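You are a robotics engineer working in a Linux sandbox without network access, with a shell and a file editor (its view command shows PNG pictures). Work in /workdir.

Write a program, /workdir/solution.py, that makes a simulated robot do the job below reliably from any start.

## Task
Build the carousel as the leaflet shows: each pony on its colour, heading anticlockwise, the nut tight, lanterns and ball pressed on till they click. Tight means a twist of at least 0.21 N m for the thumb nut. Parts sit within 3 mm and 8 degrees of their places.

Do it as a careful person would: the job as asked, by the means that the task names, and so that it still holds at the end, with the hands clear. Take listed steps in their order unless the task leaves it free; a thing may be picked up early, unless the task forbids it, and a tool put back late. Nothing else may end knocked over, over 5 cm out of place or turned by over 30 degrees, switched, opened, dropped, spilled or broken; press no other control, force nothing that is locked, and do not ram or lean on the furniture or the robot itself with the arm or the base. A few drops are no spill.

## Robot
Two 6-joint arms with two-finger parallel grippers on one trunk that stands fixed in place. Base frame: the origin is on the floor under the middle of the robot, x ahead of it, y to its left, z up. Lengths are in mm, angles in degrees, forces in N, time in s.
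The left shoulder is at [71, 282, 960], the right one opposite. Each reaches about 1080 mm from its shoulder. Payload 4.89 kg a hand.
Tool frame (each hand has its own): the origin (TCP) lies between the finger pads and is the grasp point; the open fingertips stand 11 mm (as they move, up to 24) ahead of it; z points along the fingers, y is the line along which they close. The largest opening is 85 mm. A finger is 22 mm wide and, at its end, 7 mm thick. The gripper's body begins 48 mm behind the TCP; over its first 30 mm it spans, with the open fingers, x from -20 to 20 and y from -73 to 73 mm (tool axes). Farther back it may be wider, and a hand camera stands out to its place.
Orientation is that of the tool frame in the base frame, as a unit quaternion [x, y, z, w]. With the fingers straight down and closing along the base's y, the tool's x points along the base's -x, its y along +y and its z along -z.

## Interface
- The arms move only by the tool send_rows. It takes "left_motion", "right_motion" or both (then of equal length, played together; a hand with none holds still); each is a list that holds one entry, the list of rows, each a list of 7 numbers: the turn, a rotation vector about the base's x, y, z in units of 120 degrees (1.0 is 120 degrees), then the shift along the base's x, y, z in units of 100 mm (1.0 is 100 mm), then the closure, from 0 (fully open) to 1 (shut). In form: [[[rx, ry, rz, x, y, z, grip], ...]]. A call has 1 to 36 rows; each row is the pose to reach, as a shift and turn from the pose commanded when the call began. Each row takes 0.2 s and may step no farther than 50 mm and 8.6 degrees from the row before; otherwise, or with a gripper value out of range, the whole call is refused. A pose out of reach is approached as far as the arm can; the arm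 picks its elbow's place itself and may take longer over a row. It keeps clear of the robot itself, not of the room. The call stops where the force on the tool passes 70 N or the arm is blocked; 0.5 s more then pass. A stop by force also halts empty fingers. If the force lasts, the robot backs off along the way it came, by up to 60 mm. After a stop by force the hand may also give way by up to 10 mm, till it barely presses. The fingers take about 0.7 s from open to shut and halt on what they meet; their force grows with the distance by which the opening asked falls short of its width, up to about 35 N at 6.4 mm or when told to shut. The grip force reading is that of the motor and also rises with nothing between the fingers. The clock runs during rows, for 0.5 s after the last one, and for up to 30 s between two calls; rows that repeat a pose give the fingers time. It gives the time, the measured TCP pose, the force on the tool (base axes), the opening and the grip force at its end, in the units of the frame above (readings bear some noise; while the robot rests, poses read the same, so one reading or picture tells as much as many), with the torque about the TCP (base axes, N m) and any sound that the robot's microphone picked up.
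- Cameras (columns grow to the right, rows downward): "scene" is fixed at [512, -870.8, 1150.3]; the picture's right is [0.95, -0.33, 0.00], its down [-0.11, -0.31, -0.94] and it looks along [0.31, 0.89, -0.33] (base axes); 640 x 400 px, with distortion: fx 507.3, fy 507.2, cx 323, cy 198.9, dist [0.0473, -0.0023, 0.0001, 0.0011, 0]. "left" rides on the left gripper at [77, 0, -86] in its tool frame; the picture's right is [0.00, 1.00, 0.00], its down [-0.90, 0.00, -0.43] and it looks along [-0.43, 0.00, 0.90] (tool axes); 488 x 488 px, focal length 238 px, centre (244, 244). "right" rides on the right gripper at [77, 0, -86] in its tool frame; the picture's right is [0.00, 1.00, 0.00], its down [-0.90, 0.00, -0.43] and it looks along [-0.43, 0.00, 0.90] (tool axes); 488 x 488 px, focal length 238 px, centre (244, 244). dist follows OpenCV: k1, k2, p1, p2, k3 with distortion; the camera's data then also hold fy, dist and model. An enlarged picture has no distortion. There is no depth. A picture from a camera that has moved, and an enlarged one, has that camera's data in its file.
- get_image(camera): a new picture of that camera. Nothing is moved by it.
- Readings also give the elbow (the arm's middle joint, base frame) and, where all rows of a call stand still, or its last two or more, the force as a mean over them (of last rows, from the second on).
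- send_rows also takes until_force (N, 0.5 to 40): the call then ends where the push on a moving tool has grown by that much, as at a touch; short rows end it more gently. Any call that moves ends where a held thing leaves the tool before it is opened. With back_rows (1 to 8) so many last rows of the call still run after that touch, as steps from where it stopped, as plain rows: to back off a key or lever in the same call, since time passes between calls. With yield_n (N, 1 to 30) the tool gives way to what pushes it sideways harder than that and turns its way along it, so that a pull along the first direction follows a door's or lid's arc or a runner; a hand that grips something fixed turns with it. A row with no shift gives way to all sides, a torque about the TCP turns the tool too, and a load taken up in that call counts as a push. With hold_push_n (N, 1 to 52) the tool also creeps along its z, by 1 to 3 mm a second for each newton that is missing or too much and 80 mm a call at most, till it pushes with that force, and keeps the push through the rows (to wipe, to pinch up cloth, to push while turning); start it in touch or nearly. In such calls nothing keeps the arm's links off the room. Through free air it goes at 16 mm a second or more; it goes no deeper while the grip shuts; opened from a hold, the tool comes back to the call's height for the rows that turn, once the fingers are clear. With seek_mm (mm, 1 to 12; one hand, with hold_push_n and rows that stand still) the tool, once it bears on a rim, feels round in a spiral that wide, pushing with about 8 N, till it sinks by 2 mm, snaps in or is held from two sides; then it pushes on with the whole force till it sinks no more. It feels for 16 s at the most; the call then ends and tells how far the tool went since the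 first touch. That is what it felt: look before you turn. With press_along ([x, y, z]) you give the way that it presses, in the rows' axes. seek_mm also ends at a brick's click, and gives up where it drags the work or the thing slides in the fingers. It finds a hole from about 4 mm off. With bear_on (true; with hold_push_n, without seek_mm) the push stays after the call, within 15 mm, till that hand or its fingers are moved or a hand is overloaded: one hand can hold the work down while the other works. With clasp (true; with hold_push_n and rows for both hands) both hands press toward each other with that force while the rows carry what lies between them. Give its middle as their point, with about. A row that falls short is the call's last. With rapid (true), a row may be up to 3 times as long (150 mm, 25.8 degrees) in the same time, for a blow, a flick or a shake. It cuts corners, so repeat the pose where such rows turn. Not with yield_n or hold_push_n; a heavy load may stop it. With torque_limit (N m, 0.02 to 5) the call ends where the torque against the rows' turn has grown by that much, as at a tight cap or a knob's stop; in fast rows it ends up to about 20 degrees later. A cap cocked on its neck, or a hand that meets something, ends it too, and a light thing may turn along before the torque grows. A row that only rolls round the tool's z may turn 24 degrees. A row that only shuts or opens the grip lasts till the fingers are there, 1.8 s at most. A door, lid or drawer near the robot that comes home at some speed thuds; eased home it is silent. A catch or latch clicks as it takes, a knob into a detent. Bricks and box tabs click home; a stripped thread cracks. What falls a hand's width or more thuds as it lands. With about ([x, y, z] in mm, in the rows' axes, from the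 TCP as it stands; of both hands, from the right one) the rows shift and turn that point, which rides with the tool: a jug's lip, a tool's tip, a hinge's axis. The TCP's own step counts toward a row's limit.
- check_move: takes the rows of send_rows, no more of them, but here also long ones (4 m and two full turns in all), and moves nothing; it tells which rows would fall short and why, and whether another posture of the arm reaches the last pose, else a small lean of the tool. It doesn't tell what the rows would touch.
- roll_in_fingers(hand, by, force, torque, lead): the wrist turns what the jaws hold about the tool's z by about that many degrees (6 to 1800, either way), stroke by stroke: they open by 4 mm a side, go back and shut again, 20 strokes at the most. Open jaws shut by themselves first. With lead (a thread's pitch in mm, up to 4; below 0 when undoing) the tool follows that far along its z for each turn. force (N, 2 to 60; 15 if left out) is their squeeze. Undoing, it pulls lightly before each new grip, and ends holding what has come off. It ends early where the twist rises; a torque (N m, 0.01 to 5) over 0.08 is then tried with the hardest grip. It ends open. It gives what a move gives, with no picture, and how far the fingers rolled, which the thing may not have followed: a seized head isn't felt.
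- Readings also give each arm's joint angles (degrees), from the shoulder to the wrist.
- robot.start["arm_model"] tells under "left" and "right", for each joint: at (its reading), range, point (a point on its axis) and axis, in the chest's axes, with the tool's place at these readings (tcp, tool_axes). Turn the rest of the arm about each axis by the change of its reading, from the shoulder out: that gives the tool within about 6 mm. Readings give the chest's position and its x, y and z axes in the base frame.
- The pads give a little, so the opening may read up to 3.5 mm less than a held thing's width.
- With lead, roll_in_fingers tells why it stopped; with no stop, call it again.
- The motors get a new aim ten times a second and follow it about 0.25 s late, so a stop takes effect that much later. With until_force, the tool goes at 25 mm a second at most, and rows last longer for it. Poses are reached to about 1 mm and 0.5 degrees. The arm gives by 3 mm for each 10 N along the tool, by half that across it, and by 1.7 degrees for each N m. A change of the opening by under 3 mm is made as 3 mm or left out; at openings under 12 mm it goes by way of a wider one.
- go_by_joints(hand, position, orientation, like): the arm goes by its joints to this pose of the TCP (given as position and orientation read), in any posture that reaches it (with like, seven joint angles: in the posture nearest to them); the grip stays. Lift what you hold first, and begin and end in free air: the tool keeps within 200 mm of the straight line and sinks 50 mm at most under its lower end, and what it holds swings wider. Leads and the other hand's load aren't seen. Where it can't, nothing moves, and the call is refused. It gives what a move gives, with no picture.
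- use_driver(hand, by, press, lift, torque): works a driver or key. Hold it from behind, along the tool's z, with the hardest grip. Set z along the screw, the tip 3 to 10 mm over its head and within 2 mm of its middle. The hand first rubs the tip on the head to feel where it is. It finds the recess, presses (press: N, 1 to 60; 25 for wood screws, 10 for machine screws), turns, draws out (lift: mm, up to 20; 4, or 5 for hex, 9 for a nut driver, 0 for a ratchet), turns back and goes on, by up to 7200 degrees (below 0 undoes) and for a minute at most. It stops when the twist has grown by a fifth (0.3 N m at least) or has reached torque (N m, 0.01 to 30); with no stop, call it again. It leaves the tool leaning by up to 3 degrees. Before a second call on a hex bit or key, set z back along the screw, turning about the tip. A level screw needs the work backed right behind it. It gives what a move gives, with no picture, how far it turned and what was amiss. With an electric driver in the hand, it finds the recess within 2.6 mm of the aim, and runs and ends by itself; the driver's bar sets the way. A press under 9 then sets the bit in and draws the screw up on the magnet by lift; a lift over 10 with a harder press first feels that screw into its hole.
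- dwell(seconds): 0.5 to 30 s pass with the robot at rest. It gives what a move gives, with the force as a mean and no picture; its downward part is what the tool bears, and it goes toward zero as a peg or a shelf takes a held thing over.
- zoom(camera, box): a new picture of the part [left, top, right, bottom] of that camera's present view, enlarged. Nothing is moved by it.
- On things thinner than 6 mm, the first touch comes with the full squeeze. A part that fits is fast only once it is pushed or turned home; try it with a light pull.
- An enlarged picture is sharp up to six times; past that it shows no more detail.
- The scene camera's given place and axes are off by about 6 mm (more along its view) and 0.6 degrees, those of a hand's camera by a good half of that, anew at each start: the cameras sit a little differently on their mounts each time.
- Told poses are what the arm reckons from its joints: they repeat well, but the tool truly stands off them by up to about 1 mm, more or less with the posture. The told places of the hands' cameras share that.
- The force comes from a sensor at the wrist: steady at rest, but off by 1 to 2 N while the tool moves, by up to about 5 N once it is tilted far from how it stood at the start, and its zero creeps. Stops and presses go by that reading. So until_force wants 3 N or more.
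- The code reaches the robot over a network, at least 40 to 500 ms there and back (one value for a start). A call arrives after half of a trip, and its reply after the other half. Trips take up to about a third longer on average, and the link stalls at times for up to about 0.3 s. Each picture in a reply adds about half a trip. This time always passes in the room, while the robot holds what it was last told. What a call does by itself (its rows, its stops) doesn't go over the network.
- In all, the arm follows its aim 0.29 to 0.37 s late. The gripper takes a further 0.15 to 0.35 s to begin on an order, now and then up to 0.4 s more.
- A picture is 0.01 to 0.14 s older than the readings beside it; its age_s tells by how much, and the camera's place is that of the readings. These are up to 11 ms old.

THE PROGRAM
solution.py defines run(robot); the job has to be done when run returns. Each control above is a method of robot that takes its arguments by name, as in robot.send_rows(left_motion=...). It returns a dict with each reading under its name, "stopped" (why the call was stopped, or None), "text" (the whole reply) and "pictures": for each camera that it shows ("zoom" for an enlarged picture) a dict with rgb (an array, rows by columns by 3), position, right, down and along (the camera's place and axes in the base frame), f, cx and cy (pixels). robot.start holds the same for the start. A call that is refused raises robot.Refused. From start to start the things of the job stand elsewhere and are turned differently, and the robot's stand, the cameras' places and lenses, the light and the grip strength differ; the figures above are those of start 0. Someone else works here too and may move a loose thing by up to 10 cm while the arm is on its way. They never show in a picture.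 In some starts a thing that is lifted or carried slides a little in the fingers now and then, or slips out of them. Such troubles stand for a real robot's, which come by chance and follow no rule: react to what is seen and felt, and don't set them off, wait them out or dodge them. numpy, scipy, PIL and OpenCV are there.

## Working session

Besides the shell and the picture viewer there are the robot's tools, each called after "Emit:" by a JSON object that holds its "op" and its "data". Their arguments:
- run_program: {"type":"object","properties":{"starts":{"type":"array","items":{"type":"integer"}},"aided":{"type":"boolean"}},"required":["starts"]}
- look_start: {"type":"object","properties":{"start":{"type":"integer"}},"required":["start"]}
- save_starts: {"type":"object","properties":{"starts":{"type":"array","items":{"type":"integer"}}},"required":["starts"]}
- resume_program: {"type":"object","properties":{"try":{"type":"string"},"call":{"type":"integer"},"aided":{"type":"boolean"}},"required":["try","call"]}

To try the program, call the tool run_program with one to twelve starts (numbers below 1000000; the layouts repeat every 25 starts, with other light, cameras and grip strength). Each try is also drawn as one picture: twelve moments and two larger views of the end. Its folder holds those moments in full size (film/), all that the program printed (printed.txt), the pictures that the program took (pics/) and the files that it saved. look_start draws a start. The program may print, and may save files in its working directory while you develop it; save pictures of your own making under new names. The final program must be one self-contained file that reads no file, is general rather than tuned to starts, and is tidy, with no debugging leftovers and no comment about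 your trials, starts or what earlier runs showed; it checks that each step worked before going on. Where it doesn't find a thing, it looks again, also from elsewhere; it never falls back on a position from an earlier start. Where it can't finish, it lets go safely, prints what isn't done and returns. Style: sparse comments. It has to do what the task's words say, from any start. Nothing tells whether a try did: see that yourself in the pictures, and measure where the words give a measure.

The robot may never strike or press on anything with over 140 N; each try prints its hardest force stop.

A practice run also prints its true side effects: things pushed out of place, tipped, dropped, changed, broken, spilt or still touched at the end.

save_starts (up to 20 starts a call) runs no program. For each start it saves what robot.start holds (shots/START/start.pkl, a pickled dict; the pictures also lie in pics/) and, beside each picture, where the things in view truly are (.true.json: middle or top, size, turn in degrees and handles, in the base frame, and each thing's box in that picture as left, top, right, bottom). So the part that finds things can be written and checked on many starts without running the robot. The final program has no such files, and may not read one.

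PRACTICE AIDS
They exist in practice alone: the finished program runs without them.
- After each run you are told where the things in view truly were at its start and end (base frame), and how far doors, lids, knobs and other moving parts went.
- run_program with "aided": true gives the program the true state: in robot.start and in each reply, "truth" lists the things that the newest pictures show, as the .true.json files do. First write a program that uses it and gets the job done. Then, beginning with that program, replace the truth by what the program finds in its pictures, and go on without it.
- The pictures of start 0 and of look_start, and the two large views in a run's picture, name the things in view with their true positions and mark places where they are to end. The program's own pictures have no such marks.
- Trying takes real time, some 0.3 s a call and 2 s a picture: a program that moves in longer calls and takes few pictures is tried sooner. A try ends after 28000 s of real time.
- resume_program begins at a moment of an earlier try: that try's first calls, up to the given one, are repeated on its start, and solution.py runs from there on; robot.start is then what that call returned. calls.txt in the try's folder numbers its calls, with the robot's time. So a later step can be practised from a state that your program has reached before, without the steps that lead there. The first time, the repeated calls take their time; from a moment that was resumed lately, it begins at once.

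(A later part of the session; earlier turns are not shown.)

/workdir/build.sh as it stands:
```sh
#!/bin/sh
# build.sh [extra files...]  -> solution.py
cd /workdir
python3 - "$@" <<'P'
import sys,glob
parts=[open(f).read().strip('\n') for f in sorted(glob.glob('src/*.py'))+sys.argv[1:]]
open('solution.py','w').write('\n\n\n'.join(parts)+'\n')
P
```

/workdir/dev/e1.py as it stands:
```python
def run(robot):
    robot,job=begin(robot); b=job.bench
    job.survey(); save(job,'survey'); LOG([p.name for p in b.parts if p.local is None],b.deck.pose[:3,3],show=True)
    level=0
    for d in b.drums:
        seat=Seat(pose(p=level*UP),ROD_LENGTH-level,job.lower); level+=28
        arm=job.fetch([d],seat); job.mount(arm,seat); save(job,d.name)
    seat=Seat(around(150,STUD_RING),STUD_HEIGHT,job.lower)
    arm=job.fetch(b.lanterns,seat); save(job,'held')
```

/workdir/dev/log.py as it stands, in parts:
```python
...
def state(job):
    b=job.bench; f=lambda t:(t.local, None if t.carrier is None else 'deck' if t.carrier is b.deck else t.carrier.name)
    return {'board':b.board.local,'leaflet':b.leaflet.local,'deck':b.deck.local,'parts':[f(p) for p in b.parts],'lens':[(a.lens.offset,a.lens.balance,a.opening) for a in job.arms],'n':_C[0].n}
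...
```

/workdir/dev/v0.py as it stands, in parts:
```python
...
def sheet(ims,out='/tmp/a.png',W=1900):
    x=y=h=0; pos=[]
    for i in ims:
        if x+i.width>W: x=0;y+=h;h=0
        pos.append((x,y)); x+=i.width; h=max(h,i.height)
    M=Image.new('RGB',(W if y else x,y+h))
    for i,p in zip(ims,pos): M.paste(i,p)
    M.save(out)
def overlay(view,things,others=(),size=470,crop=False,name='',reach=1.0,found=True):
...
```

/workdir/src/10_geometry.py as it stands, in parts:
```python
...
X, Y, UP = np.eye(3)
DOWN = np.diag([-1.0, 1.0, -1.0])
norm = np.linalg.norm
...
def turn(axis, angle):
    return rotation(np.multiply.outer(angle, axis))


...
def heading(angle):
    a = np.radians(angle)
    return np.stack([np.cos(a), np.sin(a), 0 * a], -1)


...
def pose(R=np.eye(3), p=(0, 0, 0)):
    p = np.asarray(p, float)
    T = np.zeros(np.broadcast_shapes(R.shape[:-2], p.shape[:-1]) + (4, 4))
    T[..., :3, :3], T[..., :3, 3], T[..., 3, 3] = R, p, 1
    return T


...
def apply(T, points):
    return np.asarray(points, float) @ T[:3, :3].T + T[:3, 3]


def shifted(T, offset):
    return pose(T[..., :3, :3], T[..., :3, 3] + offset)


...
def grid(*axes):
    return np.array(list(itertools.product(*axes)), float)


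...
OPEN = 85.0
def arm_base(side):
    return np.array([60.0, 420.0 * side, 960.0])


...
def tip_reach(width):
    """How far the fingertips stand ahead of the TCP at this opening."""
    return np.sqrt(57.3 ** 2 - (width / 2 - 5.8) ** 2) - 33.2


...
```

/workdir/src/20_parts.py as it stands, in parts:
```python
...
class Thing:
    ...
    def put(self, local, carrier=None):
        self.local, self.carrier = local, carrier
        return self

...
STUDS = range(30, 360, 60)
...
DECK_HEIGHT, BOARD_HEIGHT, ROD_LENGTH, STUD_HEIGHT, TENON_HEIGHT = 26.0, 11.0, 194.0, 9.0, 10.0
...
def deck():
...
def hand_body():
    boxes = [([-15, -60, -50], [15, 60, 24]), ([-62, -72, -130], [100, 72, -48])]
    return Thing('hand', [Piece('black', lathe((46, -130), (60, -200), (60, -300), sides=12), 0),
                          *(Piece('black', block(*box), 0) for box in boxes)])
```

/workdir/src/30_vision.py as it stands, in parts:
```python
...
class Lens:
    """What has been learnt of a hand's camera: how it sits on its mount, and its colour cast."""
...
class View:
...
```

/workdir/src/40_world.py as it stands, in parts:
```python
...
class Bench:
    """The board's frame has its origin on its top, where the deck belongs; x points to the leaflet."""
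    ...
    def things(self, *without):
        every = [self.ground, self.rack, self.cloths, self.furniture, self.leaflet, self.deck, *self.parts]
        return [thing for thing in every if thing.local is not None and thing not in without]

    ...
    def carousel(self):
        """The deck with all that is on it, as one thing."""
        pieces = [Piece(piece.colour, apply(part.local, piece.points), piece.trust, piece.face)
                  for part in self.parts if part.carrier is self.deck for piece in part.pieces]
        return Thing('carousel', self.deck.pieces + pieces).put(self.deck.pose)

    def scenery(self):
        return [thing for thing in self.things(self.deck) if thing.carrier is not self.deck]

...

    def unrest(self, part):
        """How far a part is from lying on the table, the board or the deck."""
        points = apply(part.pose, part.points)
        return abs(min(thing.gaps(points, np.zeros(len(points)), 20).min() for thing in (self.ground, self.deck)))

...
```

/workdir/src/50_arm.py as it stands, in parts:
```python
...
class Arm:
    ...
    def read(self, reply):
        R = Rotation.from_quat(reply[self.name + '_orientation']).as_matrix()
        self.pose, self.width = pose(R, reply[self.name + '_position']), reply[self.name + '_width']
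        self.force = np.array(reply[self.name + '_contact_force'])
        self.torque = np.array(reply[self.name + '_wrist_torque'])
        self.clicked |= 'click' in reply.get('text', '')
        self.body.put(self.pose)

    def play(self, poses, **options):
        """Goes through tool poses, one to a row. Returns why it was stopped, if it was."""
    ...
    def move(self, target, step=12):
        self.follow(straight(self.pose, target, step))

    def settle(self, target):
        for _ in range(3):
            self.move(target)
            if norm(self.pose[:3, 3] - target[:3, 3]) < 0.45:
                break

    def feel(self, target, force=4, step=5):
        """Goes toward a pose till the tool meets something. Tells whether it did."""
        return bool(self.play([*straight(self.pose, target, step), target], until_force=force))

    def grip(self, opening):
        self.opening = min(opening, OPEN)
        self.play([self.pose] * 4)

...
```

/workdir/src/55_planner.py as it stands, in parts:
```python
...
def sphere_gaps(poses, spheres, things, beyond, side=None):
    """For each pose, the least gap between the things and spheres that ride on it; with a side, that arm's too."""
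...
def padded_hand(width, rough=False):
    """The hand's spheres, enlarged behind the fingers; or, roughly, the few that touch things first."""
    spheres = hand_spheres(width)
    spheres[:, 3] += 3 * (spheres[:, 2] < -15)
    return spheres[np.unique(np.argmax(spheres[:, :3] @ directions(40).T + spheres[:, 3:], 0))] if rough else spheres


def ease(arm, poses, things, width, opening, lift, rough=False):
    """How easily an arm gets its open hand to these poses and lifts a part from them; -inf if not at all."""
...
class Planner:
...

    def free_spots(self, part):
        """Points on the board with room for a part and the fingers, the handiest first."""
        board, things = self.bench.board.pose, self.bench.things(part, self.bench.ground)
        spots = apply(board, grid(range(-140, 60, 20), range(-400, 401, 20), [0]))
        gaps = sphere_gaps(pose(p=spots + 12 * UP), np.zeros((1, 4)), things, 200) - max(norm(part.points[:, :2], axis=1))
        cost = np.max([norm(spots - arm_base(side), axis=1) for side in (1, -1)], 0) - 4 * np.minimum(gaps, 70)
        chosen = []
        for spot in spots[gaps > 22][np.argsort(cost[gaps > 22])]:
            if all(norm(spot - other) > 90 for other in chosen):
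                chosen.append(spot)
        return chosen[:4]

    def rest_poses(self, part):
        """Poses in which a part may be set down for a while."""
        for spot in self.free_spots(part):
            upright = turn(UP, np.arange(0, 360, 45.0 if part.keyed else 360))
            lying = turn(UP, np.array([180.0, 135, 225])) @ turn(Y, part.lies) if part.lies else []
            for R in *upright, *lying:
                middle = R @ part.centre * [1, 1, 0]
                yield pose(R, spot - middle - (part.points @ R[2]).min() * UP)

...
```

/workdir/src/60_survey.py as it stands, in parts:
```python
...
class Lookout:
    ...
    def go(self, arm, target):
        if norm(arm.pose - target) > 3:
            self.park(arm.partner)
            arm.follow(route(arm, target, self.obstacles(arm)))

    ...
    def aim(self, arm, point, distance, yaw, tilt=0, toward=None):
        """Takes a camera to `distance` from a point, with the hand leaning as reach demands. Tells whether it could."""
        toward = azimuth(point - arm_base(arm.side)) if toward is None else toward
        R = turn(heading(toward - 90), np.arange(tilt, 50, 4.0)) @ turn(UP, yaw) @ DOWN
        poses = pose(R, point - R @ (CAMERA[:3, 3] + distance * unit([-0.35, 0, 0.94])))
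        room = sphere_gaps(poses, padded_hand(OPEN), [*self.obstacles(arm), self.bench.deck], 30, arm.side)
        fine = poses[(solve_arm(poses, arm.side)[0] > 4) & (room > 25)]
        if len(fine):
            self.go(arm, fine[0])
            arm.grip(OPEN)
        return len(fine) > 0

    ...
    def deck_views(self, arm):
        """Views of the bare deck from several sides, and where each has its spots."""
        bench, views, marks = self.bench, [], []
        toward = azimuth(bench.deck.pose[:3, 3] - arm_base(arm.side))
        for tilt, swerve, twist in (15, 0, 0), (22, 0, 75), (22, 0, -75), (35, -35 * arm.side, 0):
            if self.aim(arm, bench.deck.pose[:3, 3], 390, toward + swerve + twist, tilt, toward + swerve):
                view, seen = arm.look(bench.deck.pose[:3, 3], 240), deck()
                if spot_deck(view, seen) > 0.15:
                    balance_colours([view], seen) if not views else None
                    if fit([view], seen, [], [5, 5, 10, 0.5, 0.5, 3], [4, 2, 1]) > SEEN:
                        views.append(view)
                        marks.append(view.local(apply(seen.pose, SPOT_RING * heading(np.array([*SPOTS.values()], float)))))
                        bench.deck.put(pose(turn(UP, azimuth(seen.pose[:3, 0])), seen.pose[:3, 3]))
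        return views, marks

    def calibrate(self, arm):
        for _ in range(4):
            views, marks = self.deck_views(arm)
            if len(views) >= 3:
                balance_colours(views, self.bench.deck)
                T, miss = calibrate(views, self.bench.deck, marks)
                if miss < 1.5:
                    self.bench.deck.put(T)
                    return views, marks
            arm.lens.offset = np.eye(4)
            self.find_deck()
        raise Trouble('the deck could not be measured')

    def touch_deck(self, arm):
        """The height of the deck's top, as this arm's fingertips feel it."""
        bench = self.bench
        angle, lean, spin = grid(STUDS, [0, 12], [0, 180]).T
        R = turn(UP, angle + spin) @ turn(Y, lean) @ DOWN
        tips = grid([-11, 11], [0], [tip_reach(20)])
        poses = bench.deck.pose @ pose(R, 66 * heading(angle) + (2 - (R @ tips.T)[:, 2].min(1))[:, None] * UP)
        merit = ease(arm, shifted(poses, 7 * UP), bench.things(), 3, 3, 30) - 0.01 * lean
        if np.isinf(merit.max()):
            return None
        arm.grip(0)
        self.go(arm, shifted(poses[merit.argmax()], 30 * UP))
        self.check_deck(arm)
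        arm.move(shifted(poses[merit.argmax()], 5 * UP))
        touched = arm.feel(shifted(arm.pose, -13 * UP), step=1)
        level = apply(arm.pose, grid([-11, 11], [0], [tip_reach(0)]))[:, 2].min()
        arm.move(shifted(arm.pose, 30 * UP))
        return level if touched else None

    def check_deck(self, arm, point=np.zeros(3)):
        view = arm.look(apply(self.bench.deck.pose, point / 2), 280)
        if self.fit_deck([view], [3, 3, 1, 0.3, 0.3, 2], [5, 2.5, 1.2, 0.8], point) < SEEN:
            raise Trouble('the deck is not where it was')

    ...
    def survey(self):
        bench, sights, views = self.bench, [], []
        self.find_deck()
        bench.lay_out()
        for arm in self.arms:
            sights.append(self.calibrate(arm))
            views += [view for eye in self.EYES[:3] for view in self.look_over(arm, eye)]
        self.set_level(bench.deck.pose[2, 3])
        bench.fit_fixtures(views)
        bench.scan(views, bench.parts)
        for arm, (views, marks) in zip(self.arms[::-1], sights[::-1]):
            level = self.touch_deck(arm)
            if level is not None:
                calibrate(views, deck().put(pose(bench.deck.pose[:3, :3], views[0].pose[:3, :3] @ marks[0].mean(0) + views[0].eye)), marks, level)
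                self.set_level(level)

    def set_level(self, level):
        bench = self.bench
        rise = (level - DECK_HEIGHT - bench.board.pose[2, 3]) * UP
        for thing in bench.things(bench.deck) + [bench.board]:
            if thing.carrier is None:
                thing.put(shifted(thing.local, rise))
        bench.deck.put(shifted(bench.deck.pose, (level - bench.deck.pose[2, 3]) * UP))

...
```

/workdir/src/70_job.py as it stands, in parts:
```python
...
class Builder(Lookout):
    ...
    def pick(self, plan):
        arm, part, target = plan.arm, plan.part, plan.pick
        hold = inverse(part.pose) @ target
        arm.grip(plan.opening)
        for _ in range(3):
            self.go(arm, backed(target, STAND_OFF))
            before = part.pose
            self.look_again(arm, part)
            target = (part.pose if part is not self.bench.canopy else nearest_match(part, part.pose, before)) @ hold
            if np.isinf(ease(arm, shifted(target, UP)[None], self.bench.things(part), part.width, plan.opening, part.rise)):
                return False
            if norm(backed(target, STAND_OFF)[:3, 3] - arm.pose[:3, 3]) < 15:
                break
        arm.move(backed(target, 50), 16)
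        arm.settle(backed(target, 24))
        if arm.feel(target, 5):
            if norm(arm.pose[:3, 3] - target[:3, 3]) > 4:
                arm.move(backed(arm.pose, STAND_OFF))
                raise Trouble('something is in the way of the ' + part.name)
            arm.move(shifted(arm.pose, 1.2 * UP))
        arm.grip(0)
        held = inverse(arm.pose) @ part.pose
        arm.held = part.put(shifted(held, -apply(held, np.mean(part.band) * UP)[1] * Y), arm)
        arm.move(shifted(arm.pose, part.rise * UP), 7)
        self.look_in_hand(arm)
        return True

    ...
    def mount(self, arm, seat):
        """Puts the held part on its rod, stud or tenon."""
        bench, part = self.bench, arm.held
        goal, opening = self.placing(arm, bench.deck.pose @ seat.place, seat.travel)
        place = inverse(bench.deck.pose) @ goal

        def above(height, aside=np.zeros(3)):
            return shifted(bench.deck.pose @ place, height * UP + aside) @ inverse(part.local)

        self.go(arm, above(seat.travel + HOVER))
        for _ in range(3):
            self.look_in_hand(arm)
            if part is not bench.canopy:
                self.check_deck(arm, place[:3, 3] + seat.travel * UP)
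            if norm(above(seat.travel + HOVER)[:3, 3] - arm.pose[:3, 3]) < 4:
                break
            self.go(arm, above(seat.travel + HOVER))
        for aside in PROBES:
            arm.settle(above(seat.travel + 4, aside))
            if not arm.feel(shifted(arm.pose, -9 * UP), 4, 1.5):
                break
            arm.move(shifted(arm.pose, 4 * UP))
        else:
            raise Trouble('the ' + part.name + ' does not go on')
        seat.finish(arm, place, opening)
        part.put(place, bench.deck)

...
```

```bash
cd /workdir; cut -c1-200 runs/013_start1/log.txt | head -120; wc -l solution.py; tail -3 runs/013_start1/calls.txt | cut -c1-200
```

```text
[1 2]   r play 9  at [ 449.9 -439.9 1069.5] err [-0.1  0.1 -0.5] f [ 0.1  0.4 -0.2] w 85.1 
[2 5]   l play 7  at [ 559.7  200.4 1090.6] err [-0.3  0.4  0.6] f [-0.5 -0.2  0.6] w 85.1 
[7 8]   l play 8  at [ 694.1   93.7 1026.3] err [ 0.   0.1 -0.6] f [-0.8  0.8  0.1] w 85.1 
[8 9]   l play 4  at [ 694.1   93.7 1026.2] err [ 0.   0.  -0.1] f [-0.7  1.   0.2] w 85.1 
[9 9]  fit deck_views deck 0.89 [ 1.6 -1.6 -1.9] [-0.   0.3  0.4]
[10 13]   l play 16  at [ 678.2   39.5 1026.1] err [ 0.4 -0.  -0.2] f [-0.8  0.7  0. ] w 85.1 
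[11 15]   l play 4  at [ 678.2   39.6 1026.1] err [0.  0.1 0. ] f [-0.7  1.1  0.1] w 85.1 
[12 15]  fit deck_views deck 0.86 [ 3.3 -0.1 -4.1] [-0.2  0.1  0. ]
[14 22]   l play 28  at [ 734.5  141.6 1027.9] err [ 0.1 -0.9  0. ] f [-1.1  0.2  0.2] w 85.1 
[15 23]   l play 4  at [ 734.5  141.6 1027.9] err [0. 0. 0.] f [-0.8  0.2  0.4] w 85.1 
[16 23]  fit deck_views deck 0.89 [ 0.3 -0.7  0.7] [0.3 0.1 0. ]
[17 26]   l play 12  at [710.3 224.8 967.2] err [-0.1  0.6  0.2] f [-1.5  0.5 -0.1] w 85.1 
[18 28]   l play 4  at [710.3 224.8 967.2] err [0. 0. 0.] f [-1.4  0.3 -0.4] w 85.1 
[19 28]  fit deck_views deck 0.86 [-0.8  0.8  2.4] [ 0.  -0.1  0.6]
[20 32]   l play 15  at [ 735.7  164.4 1006.2] err [-0.5 -0.  -0. ] f [ 0.5  0.6 -0.3] w 85.1 
[21 33]   l play 4  at [ 735.7  164.5 1006.2] err [0.  0.1 0. ] f [ 0.3  0.9 -0.1] w 85.1 
[26 37]   l play 11  at [ 717.   454.5 1006. ] err [ 0.7  0.1 -0.2] f [-0.6  0.4  0.4] w 85.1 
[27 38]   l play 4  at [ 717.   454.4 1006. ] err [ 0.  -0.1  0. ] f [-0.3  0.6  0.5] w 85.1 
[32 41]   l play 8  at [ 865.7  363.9 1006.1] err [-0.5 -0.5 -0.1] f [-0.1  0.4  0.4] w 85.1 
[33 42]   l play 4  at [ 865.6  364.  1006. ] err [-0.1  0.1 -0.1] f [0.3 0.4 0.7] w 85.1 
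[38 46]   l play 14  at [ 450.3  440.1 1070.2] err [0.3 0.1 0.2] f [-0.1 -0.2  0.3] w 85.1 
[39 50]   r play 16  at [ 699.6  -27.8 1033.1] err [ 0.3 -0.2  0.5] f [-0.5  0.1  0. ] w 85.1 
[40 52]   r play 4  at [ 699.6  -27.8 1033.1] err [0. 0. 0.] f [-0.5 -0.3  0.2] w 85.1 
[41 52]  fit deck_views deck 0.82 [-3.7 -0.6  7.3] [ 0.2  0.  -0.7]
[42 56]   r play 16  at [ 739.7  -65.8 1032.9] err [-0.1  0.2  0.3] f [-0.8  0.5  0.1] w 85.1 
[43 57]   r play 4  at [ 739.7  -65.8 1032.9] err [0. 0. 0.] f [-0.7  0.4  0.2] w 85.1 
[44 57]  fit deck_views deck 0.82 [ 0.2  1.3 -0.2] [-0.   0.3  0.2]
[46 64]   r play 29  at [ 674.3   29.5 1030.8] err [ 0.   0.  -0.1] f [-0.4  0.   0.2] w 85.1 
[47 66]   r play 4  at [ 674.3   29.5 1030.9] err [0.  0.  0.1] f [-0.2  0.   0.3] w 85.1 
[48 66]  fit deck_views deck 0.87 [0.6 0.2 0.3] [ 0.  -0.1 -0.4]
[50 72]   r play 21  at [ 730.8 -151.7  974.2] err [-0.4  0.3 -0.3] f [-0.3  1.5  0.8] w 85.1 
[51 73]   r play 4  at [ 730.8 -151.7  974.2] err [0. 0. 0.] f [-0.3  1.6  0.8] w 85.1 
[52 73]  fit deck_views deck 0.85 [0.7 0.9 0.3] [ 0.2  0.1 -0.4]
[53 77]   r play 16  at [ 736.2  -96.2 1006.3] err [ 0.1 -0.6  0.1] f [ 0.2 -0.2 -0.2] w 85.1 
[54 79]   r play 4  at [ 736.2  -96.2 1006.3] err [0. 0. 0.] f [ 0.1 -0.2 -0.3] w 85.1 
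[59 82]   r play 11  at [ 716.1 -385.4 1005.9] err [ 0.2  0.2 -0.3] f [-0.4  0.3 -0.4] w 85.1 
[60 84]   r play 4  at [ 716.1 -385.3 1005.9] err [0.  0.1 0. ] f [-0.2  0.4 -0.4] w 85.1 
[65 86]   r play 8  at [ 865.4 -295.6 1006.4] err [-0.6  0.   0.2] f [-0.2 -0.1  0.1] w 85.1 
[66 88]   r play 4  at [ 865.4 -295.6 1006.4] err [0. 0. 0.] f [-0.1 -0.1  0. ] w 85.1 
[70 88]  fit fit_fixtures board 0.61 [-0.3  5.5  0. ] [-0.  -0.   0.1]
[70 88]  fit fit_fixtures leaflet 0.34 [ 4.8 10.   0. ] [-0.   0.   0.8]
[70 88] STATE survey
[70 88] [] [809.8  40.3 776.7]
[71 108]   r play 4  at [ 865.4 -295.6 1006.4] err [0. 0. 0.] f [-0.3 -0.1  0. ] w 50.4 
[72 111]   r play 11  at [925.5 -37.4 851.7] err [ 0.1 -0.1  0.2] f [-0.7  0.7  0.4] w 50.4 
[73 111]  sighting teal drum 0.84 (array([952.6,  -7. , 760.7]), array([0.4, 0. , 0.9]))
[73 111]  fit look_again teal drum 0.88 [-0.6 -1.3 -0.7] [0.9 0.5 2. ]
[74 113]   r play 4  at [936.8 -28.4 824.7] err [ 0.9 -0.1  0. ] f [-0.6  0.7  0.5] w 50.4 
[75 114]   r play 5  at [943.8 -19.5 802.2] err [-0.9 -0.2  0.3] f [-0.7  0.5  0.5] w 50.4 
[76 116]   r play 3  at [944.7 -18.7 801.3] err [-0.   0.6 -0.6] f [-0.6  1.   0.8] w 50.4 
[77 117]   r play 3  at [945.3 -19.5 802.3] err [ 0.6 -0.2  0.4] f [-0.5  0.8 -0.1] w 50.4 
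[78 119]   r play 6 {'until_force': 5} at [952.6 -10.7 780.4] err [-0.3  0.4 -0.5] f [-0.6  0.7  0.7] w 50.4 
[79 121]   r play 4  at [952.6 -10.7 780.5] err [0.  0.  0.1] f [-0.6  0.8  0.7] w 35.6 
[80 122]   r play 5  at [952.8 -10.8 794.4] err [ 0.2 -0.1 -0.1] f [-0.5  0.6  0. ] w 35.6 
[81 122]  fit look_in_hand teal drum 0.70 [ 0.5  0.4 -0.4] [0.1 0.3 0.1]
[81 122] PICK teal drum right merit 3.27 open 50 ok True lean -50 tcp [-8.9 -2.2 31.9]
[82 127]   r play 16  at [ 801.8   35.6 1019.1] err [ 0.  -0.3  0.5] f [-0.5  0.6 -0.3] w 35.6 
[83 127]  fit look_in_hand teal drum 0.67 [-0.1 -0.  -0.1] [ 0.1 -0.2  0.2]
[84 127]  fit fit_deck carousel 0.84 [-1.  -1.2 -1. ] [-0.1  0.1 -0. ]
[85 128]   r play 4  at [ 801.1   35.2 1006.3] err [-0.2  0.1 -0.5] f [-1.1  0.9 -0.4] w 35.6 
[86 130]   r play 3  at [ 801.    35.3 1007.5] err [-0.3  0.2  0.7] f [-0.8  0.6 -0.2] w 35.6 
[87 131]   r play 3  at [ 801.8   34.3 1006.3] err [ 0.5 -0.8 -0.5] f [-0.7  1.1 -0.2] w 35.6 
[88 133]   r play 8 {'until_force': 4} at [801.8  34.5 997.7] err [0.  0.2 0.4] f [-1.2  0.5  0.3] w 35.6 stopped in row 8 (right hand): the force on the tool changed by as much as was asked; the 
[89 135]   r play 3  at [ 801.6   34.4 1001.8] err [-0.2 -0.1  0.1] f [-0.8  0.5 -0.4] w 35.6 
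[90 136]   r play 3  at [ 803.1   35.7 1006.7] err [ 0.   0.6 -0.1] f [-0.8  0.9 -0.5] w 35.6 
[91 137]   r play 3  at [ 803.    34.1 1006.8] err [-0.1 -1.   0. ] f [-0.8  1.2 -0.2] w 35.6 
[92 138]   r play 3  at [ 803.3   35.4 1006.6] err [ 0.2  0.3 -0.2] f [-0.8  1.   0.1] w 35.6 
[93 140]   r play 8 {'until_force': 4} at [ 803.1   35.5 1003.2] err [-0.2  0.1  5.6] f [-0.5  1.3  0.9] w 35.6 stopped in row 7 (right hand): the force on the tool changed by as much as was asked; th
[94 142]   r play 3  at [ 803.1   35.5 1007.1] err [ 0.   0.  -0.1] f [-0.6  0.6 -0.3] w 35.6 
[95 143]   r play 3  at [ 802.2   36.3 1007.1] err [ 0.  -0.3  0.3] f [-0.3  0.8 -0.4] w 35.6 
[96 145]   r play 8 {'until_force': 4} at [ 802.4   36.4 1003. ] err [0.2 0.1 4.9] f [-0.5  1.1  0.7] w 35.6 stopped in row 7 (right hand): the force on the tool changed by as much as was asked; the 
[97 146]   r play 3  at [ 802.6   36.1 1006.9] err [ 0.2 -0.3 -0.1] f [-0.7  0.9 -0.4] w 35.6 
[98 147]   r play 3  at [ 800.5   37.  1007.1] err [0.1 0.4 0.3] f [-0.9  1.1 -0.4] w 35.6 
[99 149]   r play 3  at [ 800.7   36.9 1007.1] err [0.3 0.3 0.3] f [-0.9  1.  -0.2] w 35.6 
[100 150]   r play 3  at [ 799.7   36.6 1006.1] err [-0.7 -0.  -0.7] f [-0.7  1.1  0. ] w 35.6 
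[101 152]   r play 8 {'until_force': 4} at [ 799.6   36.3 1002.9] err [-0.1 -0.3  5.8] f [-0.3  1.1  0.5] w 35.6 stopped in row 6 (right hand): the force on the tool changed by as much as was asked; t
[102 153]   r play 3  at [ 800.1   36.3 1007.2] err [0.5 0.  0.3] f [-0.6  1.  -0.4] w 35.6 
[103 154]   r play 3  at [ 799.5   34.9 1006.6] err [ 0.  -0.2 -0.2] f [-0.8  1.2 -0.5] w 35.6 
[104 156]   r play 8 {'until_force': 4} at [ 799.7   35.2 1002.4] err [0.2 0.3 4.8] f [0.3 1.  1.1] w 35.6 stopped in row 7 (right hand): the force on the tool changed by as much as was asked; the 
[105 157]   r play 3  at [ 799.2   35.6 1006.6] err [-0.5  0.4  0.2] f [-0.6  1.  -0.2] w 35.6 
[106 159]   r play 3  at [ 800.5   32.8 1006.2] err [ 0.1 -0.7 -0.6] f [-1.   1.  -0.2] w 35.6 
[107 160]   r play 3  at [ 800.5   34.1 1007.3] err [0.1 0.6 0.5] f [-0.9  0.9 -0.5] w 35.6 
[108 161]   r play 3  at [ 800.    33.7 1007.2] err [-0.4  0.2  0.4] f [-0.8  1.1 -0.4] w 35.6 
[109 163]   r play 8 {'until_force': 4} at [ 800.3   34.2 1002.3] err [0.3 0.5 4.1] f [0.1 2.1 0.1] w 35.3 stopped in row 7 (right hand): the force on the tool changed by as much as was asked; the 
[110 164]   r play 3  at [ 800.4   33.1 1006.3] err [ 0.1 -1.1  0. ] f [-1.2  1.  -0.5] w 35.3 
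[111 166]   r play 3  at [ 802.    34.1 1007.3] err [-0.2  0.6  0.5] f [-0.8  1.   0. ] w 35.3 
[112 167]   r play 3  at [ 802.3   33.4 1006.2] err [ 0.1 -0.1 -0.6] f [-0.9  1.1 -0.1] w 35.3 
[113 168]   r play 3  at [ 802.7   33.2 1007.3] err [ 0.5 -0.3  0.5] f [-0.9  1.   0. ] w 35.3 
[114 170]   r play 8 {'until_force': 4} at [ 802.6   33.3 1003.2] err [-0.1  0.1  4.9] f [-0.7  0.9  0.9] w 35.3 stopped in row 7 (right hand): the force on the tool changed by as much as was asked; t
[115 172]   r play 3  at [ 802.7   33.1 1007.4] err [ 0.1 -0.2  0.2] f [-0.4  1.1 -0.1] w 35.3 
[116 173]   r play 3  at [ 803.5   36.9 1005.8] err [-0.7  0.1 -1. ] f [-0.6  0.8 -0.2] w 35.3 
[117 174]   r play 3  at [ 804.5   37.1 1007. ] err [0.3 0.3 0.2] f [-0.7  0.7 -0.3] w 35.3 
[118 175]   r play 3  at [ 804.5   37.1 1007.1] err [0.3 0.3 0.3] f [-0.7  1.  -0.2] w 35.3 
[119 177]   r play 8 {'until_force': 4} at [ 803.9   36.6 1003.1] err [-0.6 -0.5  5. ] f [-0.7  1.2  1. ] w 35.3 stopped in row 7 (right hand): the force on the tool changed by as much as was asked; t
[120 179]   r play 3  at [ 803.7   36.6 1007.2] err [-0.2  0.   0.1] f [-0.6  1.1 -0.5] w 35.3 
[121 180]   r play 3  at [ 803.1   37.5 1006.8] err [ 0.1 -0.5  0. ] f [-0.8  0.9 -0.5] w 35.3 
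[122 181]   r play 3  at [ 803.2   38.8 1006.9] err [0.2 0.8 0.1] f [-0.8  0.7 -0.3] w 35.3 
[123 182]   r play 3  at [ 803.4   37.5 1006.7] err [ 0.4 -0.5 -0.1] f [-1.1  0.9 -0.3] w 35.3 
[124 184]   r play 8 {'until_force': 4} at [ 803.1   37.5 1003.3] err [-0.3  0.   5.6] f [-0.8  1.1  0.5] w 35.3 stopped in row 7 (right hand): the force on the tool changed by as much as was asked; t
[125 186]   r play 3  at [ 803.2   37.7 1007.1] err [ 0.1  0.2 -0.2] f [-0.5  1.2 -0.3] w 35.3 
[126 187]   r play 3  at [ 801.    38.4 1007. ] err [-0.3 -0.1  0.2] f [-0.2  0.9 -0.6] w 35.3 
[127 189]   r play 8 {'until_force': 4} at [ 801.2   38.3 1003.1] err [ 0.2 -0.1  5.1] f [-0.4  1.4  0.6] w 35.3 stopped in row 7 (right hand): the force on the tool changed by as much as was asked; t
[128 190]   r play 3  at [ 801.2   38.3 1007.2] err [0.  0.  0.1] f [-0.5  0.9 -0.4] w 35.3 
[129 191]   r play 3  at [ 799.6   38.3 1006.9] err [0.  0.3 0.1] f [-0.6  1.  -0.3] w 35.3 
[130 193]   r play 8 {'until_force': 4} at [ 799.9   38.2 1003.3] err [ 0.3 -0.1  5.4] f [-0.3  0.7  0.7] w 35.3 stopped in row 7 (right hand): the force on the tool changed by as much as was asked; t
[131 194]   r play 3  at [ 799.7   38.2 1007.1] err [-0.2  0.  -0.2] f [-0.8  0.8 -0.8] w 35.3 
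[132 196]   r play 3  at [ 798.2   36.9 1006.8] err [-0.1  0.1  0. ] f [-0.7  1.3 -0.1] w 35.3 
[133 198]   r play 8 {'until_force': 4} at [ 797.8   36.8 1003.2] err [-0.4 -0.1  5.4] f [-0.6  0.7  0.6] w 35.3 stopped in row 7 (right hand): the force on the tool changed by as much as was asked; t
[134 199]   r play 3  at [ 797.7   36.9 1007.2] err [-0.1  0.1  0. ] f [-0.8  1.  -0.5] w 35.3 
[135 200]   r play 3  at [ 798.    34.8 1006.7] err [ 0.1 -0.3 -0.1] f [-0.7  1.3 -0.3] w 35.3 
[136 202]   r play 8 {'until_force': 4} at [ 798.    34.8 1002.9] err [0.  0.  5.2] f [-0.9  1.6  1.3] w 35.3 stopped in row 6 (right hand): the force on the tool changed by as much as was asked; the 
[137 203]   r play 3  at [ 798.    34.7 1007.1] err [ 0.  -0.1  0.2] f [-0.4  1.3 -0.5] w 35.3 
[138 204]   r play 3  at [ 798.7   33.9 1007.1] err [0.4 0.5 0.3] f [-1.1  1.  -0.3] w 35.3 
[139 206]   r play 3  at [ 798.4   32.9 1006.3] err [ 0.1 -0.5 -0.5] f [-0.7  1.  -0.5] w 35.3 
[140 207]   r play 3  at [ 797.6   33.5 1007. ] err [-0.7  0.1  0.2] f [-0.9  0.9 -0.4] w 35.3 
[141 209]   r play 8 {'until_force': 4} at [ 797.3   33.6 1003. ] err [-0.3  0.1  5. ] f [-1.2  0.7  0.9] w 35.3 stopped in row 6 (right hand): the force on the tool changed by as much as was asked; t
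[142 210]   r play 3  at [ 797.8   33.3 1007. ] err [ 0.5 -0.3  0. ] f [-0.6  1.  -0.1] w 34.7 
[143 211]   r play 3  at [ 800.1   32.7 1006.6] err [ 0.5  0.6 -0.2] f [-1.   0.9 -0.3] w 34.7 
[144 212]   r play 3  at [ 799.2   31.8 1006.9] err [-0.4 -0.3  0.1] f [-0.8  1.  -0.3] w 34.7 
[145 214]   r play 3  at [ 800.1   32.6 1006.8] err [0.5 0.5 0. ] f [-0.7  0.9 -0.3] w 34.7 
1533 solution.py
161 236.4 s send_rows
162 238.3 s send_rows
163 239.6 s send_rows
```

```bash
cd /workdir; cat > res.sh <<'E'
#!/bin/sh
# res.sh RUN CALL extra.py : build a solution that resumes with the saved state
python3 - "$1" "$2" <<'P'
import sys,base64
d=open(f'/workdir/runs/{sys.argv[1]}/state{sys.argv[2]}.pkl','rb').read()
open('/tmp/state.py','w').write(f"STATE=_pk.loads(_b64.b64decode({base64.b64encode(d)!r}))\n")
P
cd /workdir; ./build.sh dev/log.py /tmp/state.py $3
E
chmod +x res.sh
cat >> dev/v0.py <<'E'
class FakeArm:
    def __init__(s,name,side): s.name,s.side=name,side; s.body=hand_body(); s.held=None; s.width=s.opening=85; s.lens=Lens(); s.set(pose(DOWN,[450,440*side,1070]))
    def set(s,T): s.pose=T; s.body.put(T)
def fakearms():
    a=[FakeArm('left',1),FakeArm('right',-1)]; a[0].partner,a[1].partner=a[1],a[0]; return a
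def fromstate(S):
    if isinstance(S,str): S=pickle.load(open(f'/workdir/runs/{S}.pkl','rb'))
    b=Bench(); arms=fakearms(); b.board.put(S['board']); b.leaflet.put(S['leaflet']); b.deck.put(S['deck']); C={None:None,'deck':b.deck,'left':arms[0],'right':arms[1]}
    for p,(T,c) in zip(b.parts,S['parts']):
        p.put(T,C[c])
        if c in('left','right'): C[c].held=p
    for a,(o,bal,op) in zip(arms,S['lens']): a.lens.offset,a.lens.balance,a.opening=o,bal,op
    return b,arms
def loadfit(run,n):
    vs,name,T0,T1,S=pickle.load(open(f'/workdir/runs/{run}/fit{n}.pkl','rb')); told,rgb,f,mid,off,bal,hands,w=vs[0]; b,arms=fromstate(S)
    L=Lens(); L.offset,L.balance=off,bal; v=View(dict(right=told[:3,0],down=told[:3,1],along=told[:3,2],position=told[:3,3],rgb=rgb,f=f,cx=mid[0]+.5,cy=mid[1]+.5),L,w,*[hand_body().put(h) for h in hands[1:]])
    v.rgb=rgb.astype(np.float32)/255
    for a in arms:
        if a.held: a.set(hands[0])
    if name=='carousel': th=b.carousel(); others=b.scenery()
    elif name=='deck': th=deck(); others=[]
    else:
        th=min([p for p in b.parts if p.name==name and p.local is not None],key=lambda p:norm(p.pose-T1)); others=b.things(th)
    th.put(T1); return v,th,others,T0,b
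def showfits(run,ns,size=470,out='/tmp/a.png'):
    ims=[]
    for n in ns:
        v,th,others,T0,b=loadfit(run,n); ims.append(overlay(v,[th],others,size=size,name=f'{n} {th.name}'))
    sheet(ims,out)
E
python - <<'E'
p='/workdir/src/50_arm.py'; s=open(p).read()
s=s.replace('''        for _ in range(3):
            self.move(target)
            if norm(self.pose[:3, 3] - target[:3, 3]) < 0.45:
                break
''','''        self.move(target)
        if norm(self.pose[:3, 3] - target[:3, 3]) > 1.2:
            self.move(target)
''')
open(p,'w').write(s)
p='/workdir/src/70_job.py'; s=open(p).read()
s=s.replace('''            if not arm.feel(shifted(arm.pose, -9 * UP), 4, 1.5):
                break
''','''            arm.feel(above(seat.travel - 7, aside), 5, 1.5)
            if (arm.pose - above(seat.travel))[2, 3] < -3:
                break
''')
open(p,'w').write(s)
E
export OMP_NUM_THREADS=1; cat > /tmp/t.py <<'E'
exec(open('/workdir/dev/v0.py').read())
b,arms=fromstate('013_start1/state70')
for r in (66,72):
    angle, lean, spin = grid(STUDS, [0, 12,-12], [0, 180]).T
    R = turn(UP, angle + spin) @ turn(Y, lean) @ DOWN
    tips = grid([-11, 11], [0], [tip_reach(20)])
    poses = b.deck.pose @ pose(R, r * heading(angle) + (2 - (R @ tips.T)[:, 2].min(1))[:, None] * UP)
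    print(sphere_gaps(shifted(poses,7*UP),padded_hand(3),b.things(),8).reshape(6,-1))
    print(ease(arms[0], shifted(poses, 7 * UP), b.things(), 3, 3, 30).reshape(6,-1))
showfits('013_start1',[73,81,83,84])
E
rm -f /tmp/a.png; python /tmp/t.py
```

```text
[[ -9.26  -0.41 -11.12 -18.05 -18.05   8.  ]
 [ -9.26  -0.41 -11.12 -19.08 -19.08   8.  ]
 [ -9.26  -0.41 -11.12 -18.17 -18.17   8.  ]
 [ -9.26  -0.41 -11.12 -18.5  -18.5    8.  ]
 [ -9.26  -0.41 -11.12 -17.96 -17.96   8.  ]
 [ -9.26  -0.41 -11.12 -17.46 -17.46   8.  ]]
[[-inf -inf -inf -inf -inf -inf]
 [-inf -inf -inf -inf -inf 0.97]
 [-inf -inf -inf -inf -inf 0.99]
 [-inf -inf -inf -inf -inf 0.98]
 [-inf -inf -inf -inf -inf -inf]
 [-inf -inf -inf -inf -inf -inf]]
[[-11.17   4.9   -9.13 -12.1  -12.1    8.  ]
 [-11.17   4.9   -9.13 -13.46 -13.46   8.  ]
 [-11.17   4.9   -9.13 -12.8  -12.8    8.  ]
 [-11.17   4.9   -9.13 -12.96 -12.96   8.  ]
 [-11.17   4.9   -9.13 -12.47 -12.47   8.  ]
 [-11.17   4.9   -9.13 -11.62 -11.62   8.  ]]
[[-inf 0.73 -inf -inf -inf -inf]
 [-inf 0.82 -inf -inf -inf 0.97]
 [-inf 0.84 -inf -inf -inf 0.99]
 [-inf 0.83 -inf -inf -inf 0.98]
 [-inf 0.79 -inf -inf -inf -inf]
 [-inf -inf -inf -inf -inf -inf]]
```

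View /tmp/a.png

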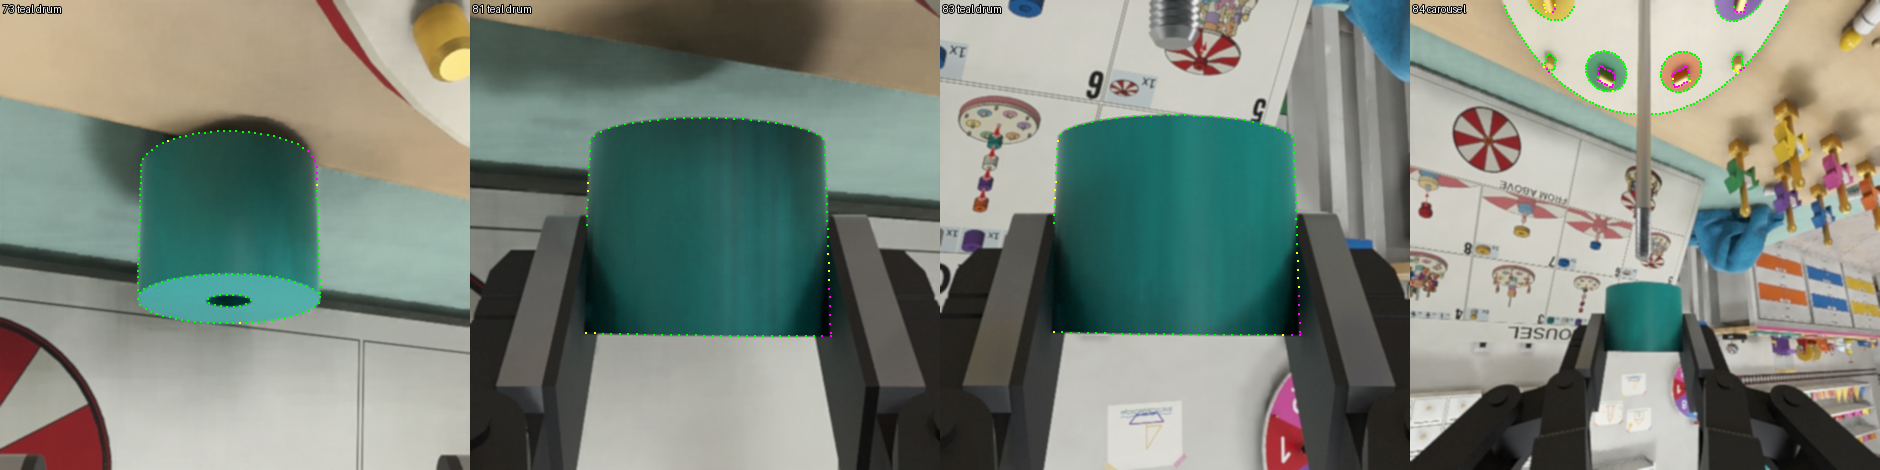

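```bash
cd /workdir; python - <<'E'
p='/workdir/src/60_survey.py'; s=open(p).read()
a=s.index('    def touch_deck(self, arm):'); b=s.index('    def check_deck(')
s=s[:a]+'''    def touch_board(self, arm):
        """The height of the deck's top, from where this arm's fingertips meet the board; None if that fails."""
        bench = self.bench
        poses = pose(DOWN, np.array(bench.free_spots(bench.nut)) + (tip_reach(0) + 5) * UP)
        merit = ease(arm, poses, bench.things(), 0, 0, 30)
        if np.isinf(merit.max()):
            return None
        arm.grip(0)
        self.go(arm, shifted(poses[merit.argmax()], 20 * UP))
        arm.feel(poses[merit.argmax()])
        touched = arm.feel(shifted(arm.pose, -11 * UP), step=1)
        level = arm.pose[2, 3] - tip_reach(0) + DECK_HEIGHT
        arm.move(shifted(arm.pose, 20 * UP))
        return level if touched and abs(level - bench.deck.pose[2, 3]) < 4 else None

'''+s[b:]
s=s.replace('''        for _ in range(4):
            views, marks = self.deck_views(arm)''','''        """Returns what the camera's place was found from: its views, their marks and the deck."""
        for _ in range(4):
            views, marks = self.deck_views(arm)''')
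s=s.replace("                    return views, marks\n            arm.lens","                    return views, deck().put(T), marks\n            arm.lens")
s=s.replace('''        for arm, (views, marks) in zip(self.arms[::-1], sights[::-1]):
            level = self.touch_deck(arm)
            if level is not None:
                calibrate(views, deck().put(pose(bench.deck.pose[:3, :3], views[0].pose[:3, :3] @ marks[0].mean(0) + views[0].eye)), marks, level)
                self.set_level(level)
''','''        levels = []
        for arm, sight in zip(self.arms[::-1], sights[::-1]):
            levels.append(calibrate(*sight, self.touch_board(arm))[0][2, 3])
        self.set_level(np.mean(levels))
''')
s=s.replace('''        if len(fine):
            self.go(arm, fine[0])
            arm.grip(OPEN)''','''        if len(fine):
            self.go(arm, fine[0])
            arm.grip(OPEN)''')
open(p,'w').write(s)
p='/workdir/src/55_planner.py'; s=open(p).read()
a=s.index('    def free_spots(self, part):'); b=s.index('    def rest_poses(')
fs=s[a:b]; s=s[:a]+s[b:]; s=s.replace('self.free_spots(part)','self.bench.free_spots(part)')
open(p,'w').write(s)
p='/workdir/src/40_world.py'; s=open(p).read()
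s=s.replace('    def unrest(self, part):','''    def free_spots(self, part):
        """Points on the board with room for a part and the fingers, the handiest first."""
        spots = apply(self.board.pose, grid(range(-140, 60, 20), range(-400, 401, 20), [0]))
        gaps = [thing.gaps(spots + 12 * UP, np.zeros(len(spots)), 200) for thing in self.things(part, self.ground)]
        gaps = np.min(gaps, 0) - norm(part.points[:, :2], axis=1).max()
        cost = np.max([norm(spots - arm_base(side), axis=1) for side in (1, -1)], 0) - 4 * np.minimum(gaps, 70)
        chosen = []
        for spot in spots[gaps > 22][np.argsort(cost[gaps > 22])]:
            if all(norm(spot - other) > 90 for other in chosen):
                chosen.append(spot)
        return chosen[:4]

    def unrest(self, part):''')
open(p,'w').write(s)
p='/workdir/src/50_arm.py'; s=open(p).read()
s=s.replace('''        self.opening = min(opening, OPEN)
        self.play([self.pose] * 4)''','''        if opening != self.opening:
            self.opening = opening
            self.play([self.pose] * 4)''')
open(p,'w').write(s)
E
./build.sh dev/log.py dev/e1.py
```

```text
(no output)
```

Emit:
{"op": "run_program", "data": {"starts": [1]}}

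```text
start 1: the program ran to its end; ended at 320 s after 175 calls; force stops 0; side effects: car lamp is still touched; picture: runs/014_start1/film.png
truly, at the start (base frame, mm): carousel deck middle [810.0, 40.0, 861.0], turned -90.0 degrees; pink pony middle [830.0, 330.0, 803.0], turned -90.0 degrees; blue pony middle [895.0, 425.0, 803.0], turned -90.0 degrees; yellow pony middle [830.0, 235.0, 803.0], turned -90.0 degrees; green pony middle [895.0, 235.0, 803.0], turned -90.0 degrees; orange pony middle [830.0, 425.0, 803.0], turned -90.0 degrees; purple pony middle [895.0, 330.0, 803.0], turned -90.0 degrees; teal column drum middle [954.0, -6.0, 760.0], turned -180.0 degrees; white column drum middle [601.0, -95.0, 754.0], turned 18.0 degrees; purple column drum middle [660.0, 25.0, 765.0], turned -73.0 degrees; orange column drum middle [660.0, -72.0, 765.0], turned 93.0 degrees; striped canopy middle [853.0, -261.0, 774.0], turned 88.0 degrees; canopy collar middle [666.0, -329.0, 756.0], turned -83.0 degrees; toy lantern middle [770.0, 394.0, 759.0], turned -59.0 degrees; toy lantern middle [750.0, 209.0, 759.0], turned -74.0 degrees; toy lantern middle [701.0, 368.0, 759.0], turned 41.0 degrees
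truly, at the end (base frame, mm): carousel deck middle [810.0, 40.0, 861.0], turned -90.0 degrees; pink pony middle [830.0, 330.0, 803.0], turned -90.0 degrees; blue pony middle [895.0, 425.0, 803.0], turned -90.0 degrees; yellow pony middle [830.0, 235.0, 803.0], turned -90.0 degrees; green pony middle [895.0, 235.0, 803.0], turned -90.0 degrees; orange pony middle [830.0, 425.0, 803.0], turned -90.0 degrees; purple pony middle [895.0, 330.0, 803.0], turned -90.0 degrees; teal column drum middle [811.0, 40.0, 791.0], turned -171.0 degrees; white column drum middle [810.0, 40.0, 819.0], turned 37.0 degrees; purple column drum middle [810.0, 40.0, 847.0], turned -59.0 degrees; orange column drum middle [809.0, 39.0, 959.0], turned 109.0 degrees; striped canopy middle [853.0, -261.0, 774.0], turned 88.0 degrees; canopy collar middle [666.0, -329.0, 756.0], turned -83.0 degrees; toy lantern middle [770.0, 394.0, 759.0], turned -57.0 degrees; toy lantern middle [750.0, 209.0, 759.0], turned -74.0 degrees; toy lantern middle [701.0, 368.0, 759.0], turned 43.0 degrees
[67 108] [] [809.7  40.3 777.4]
```

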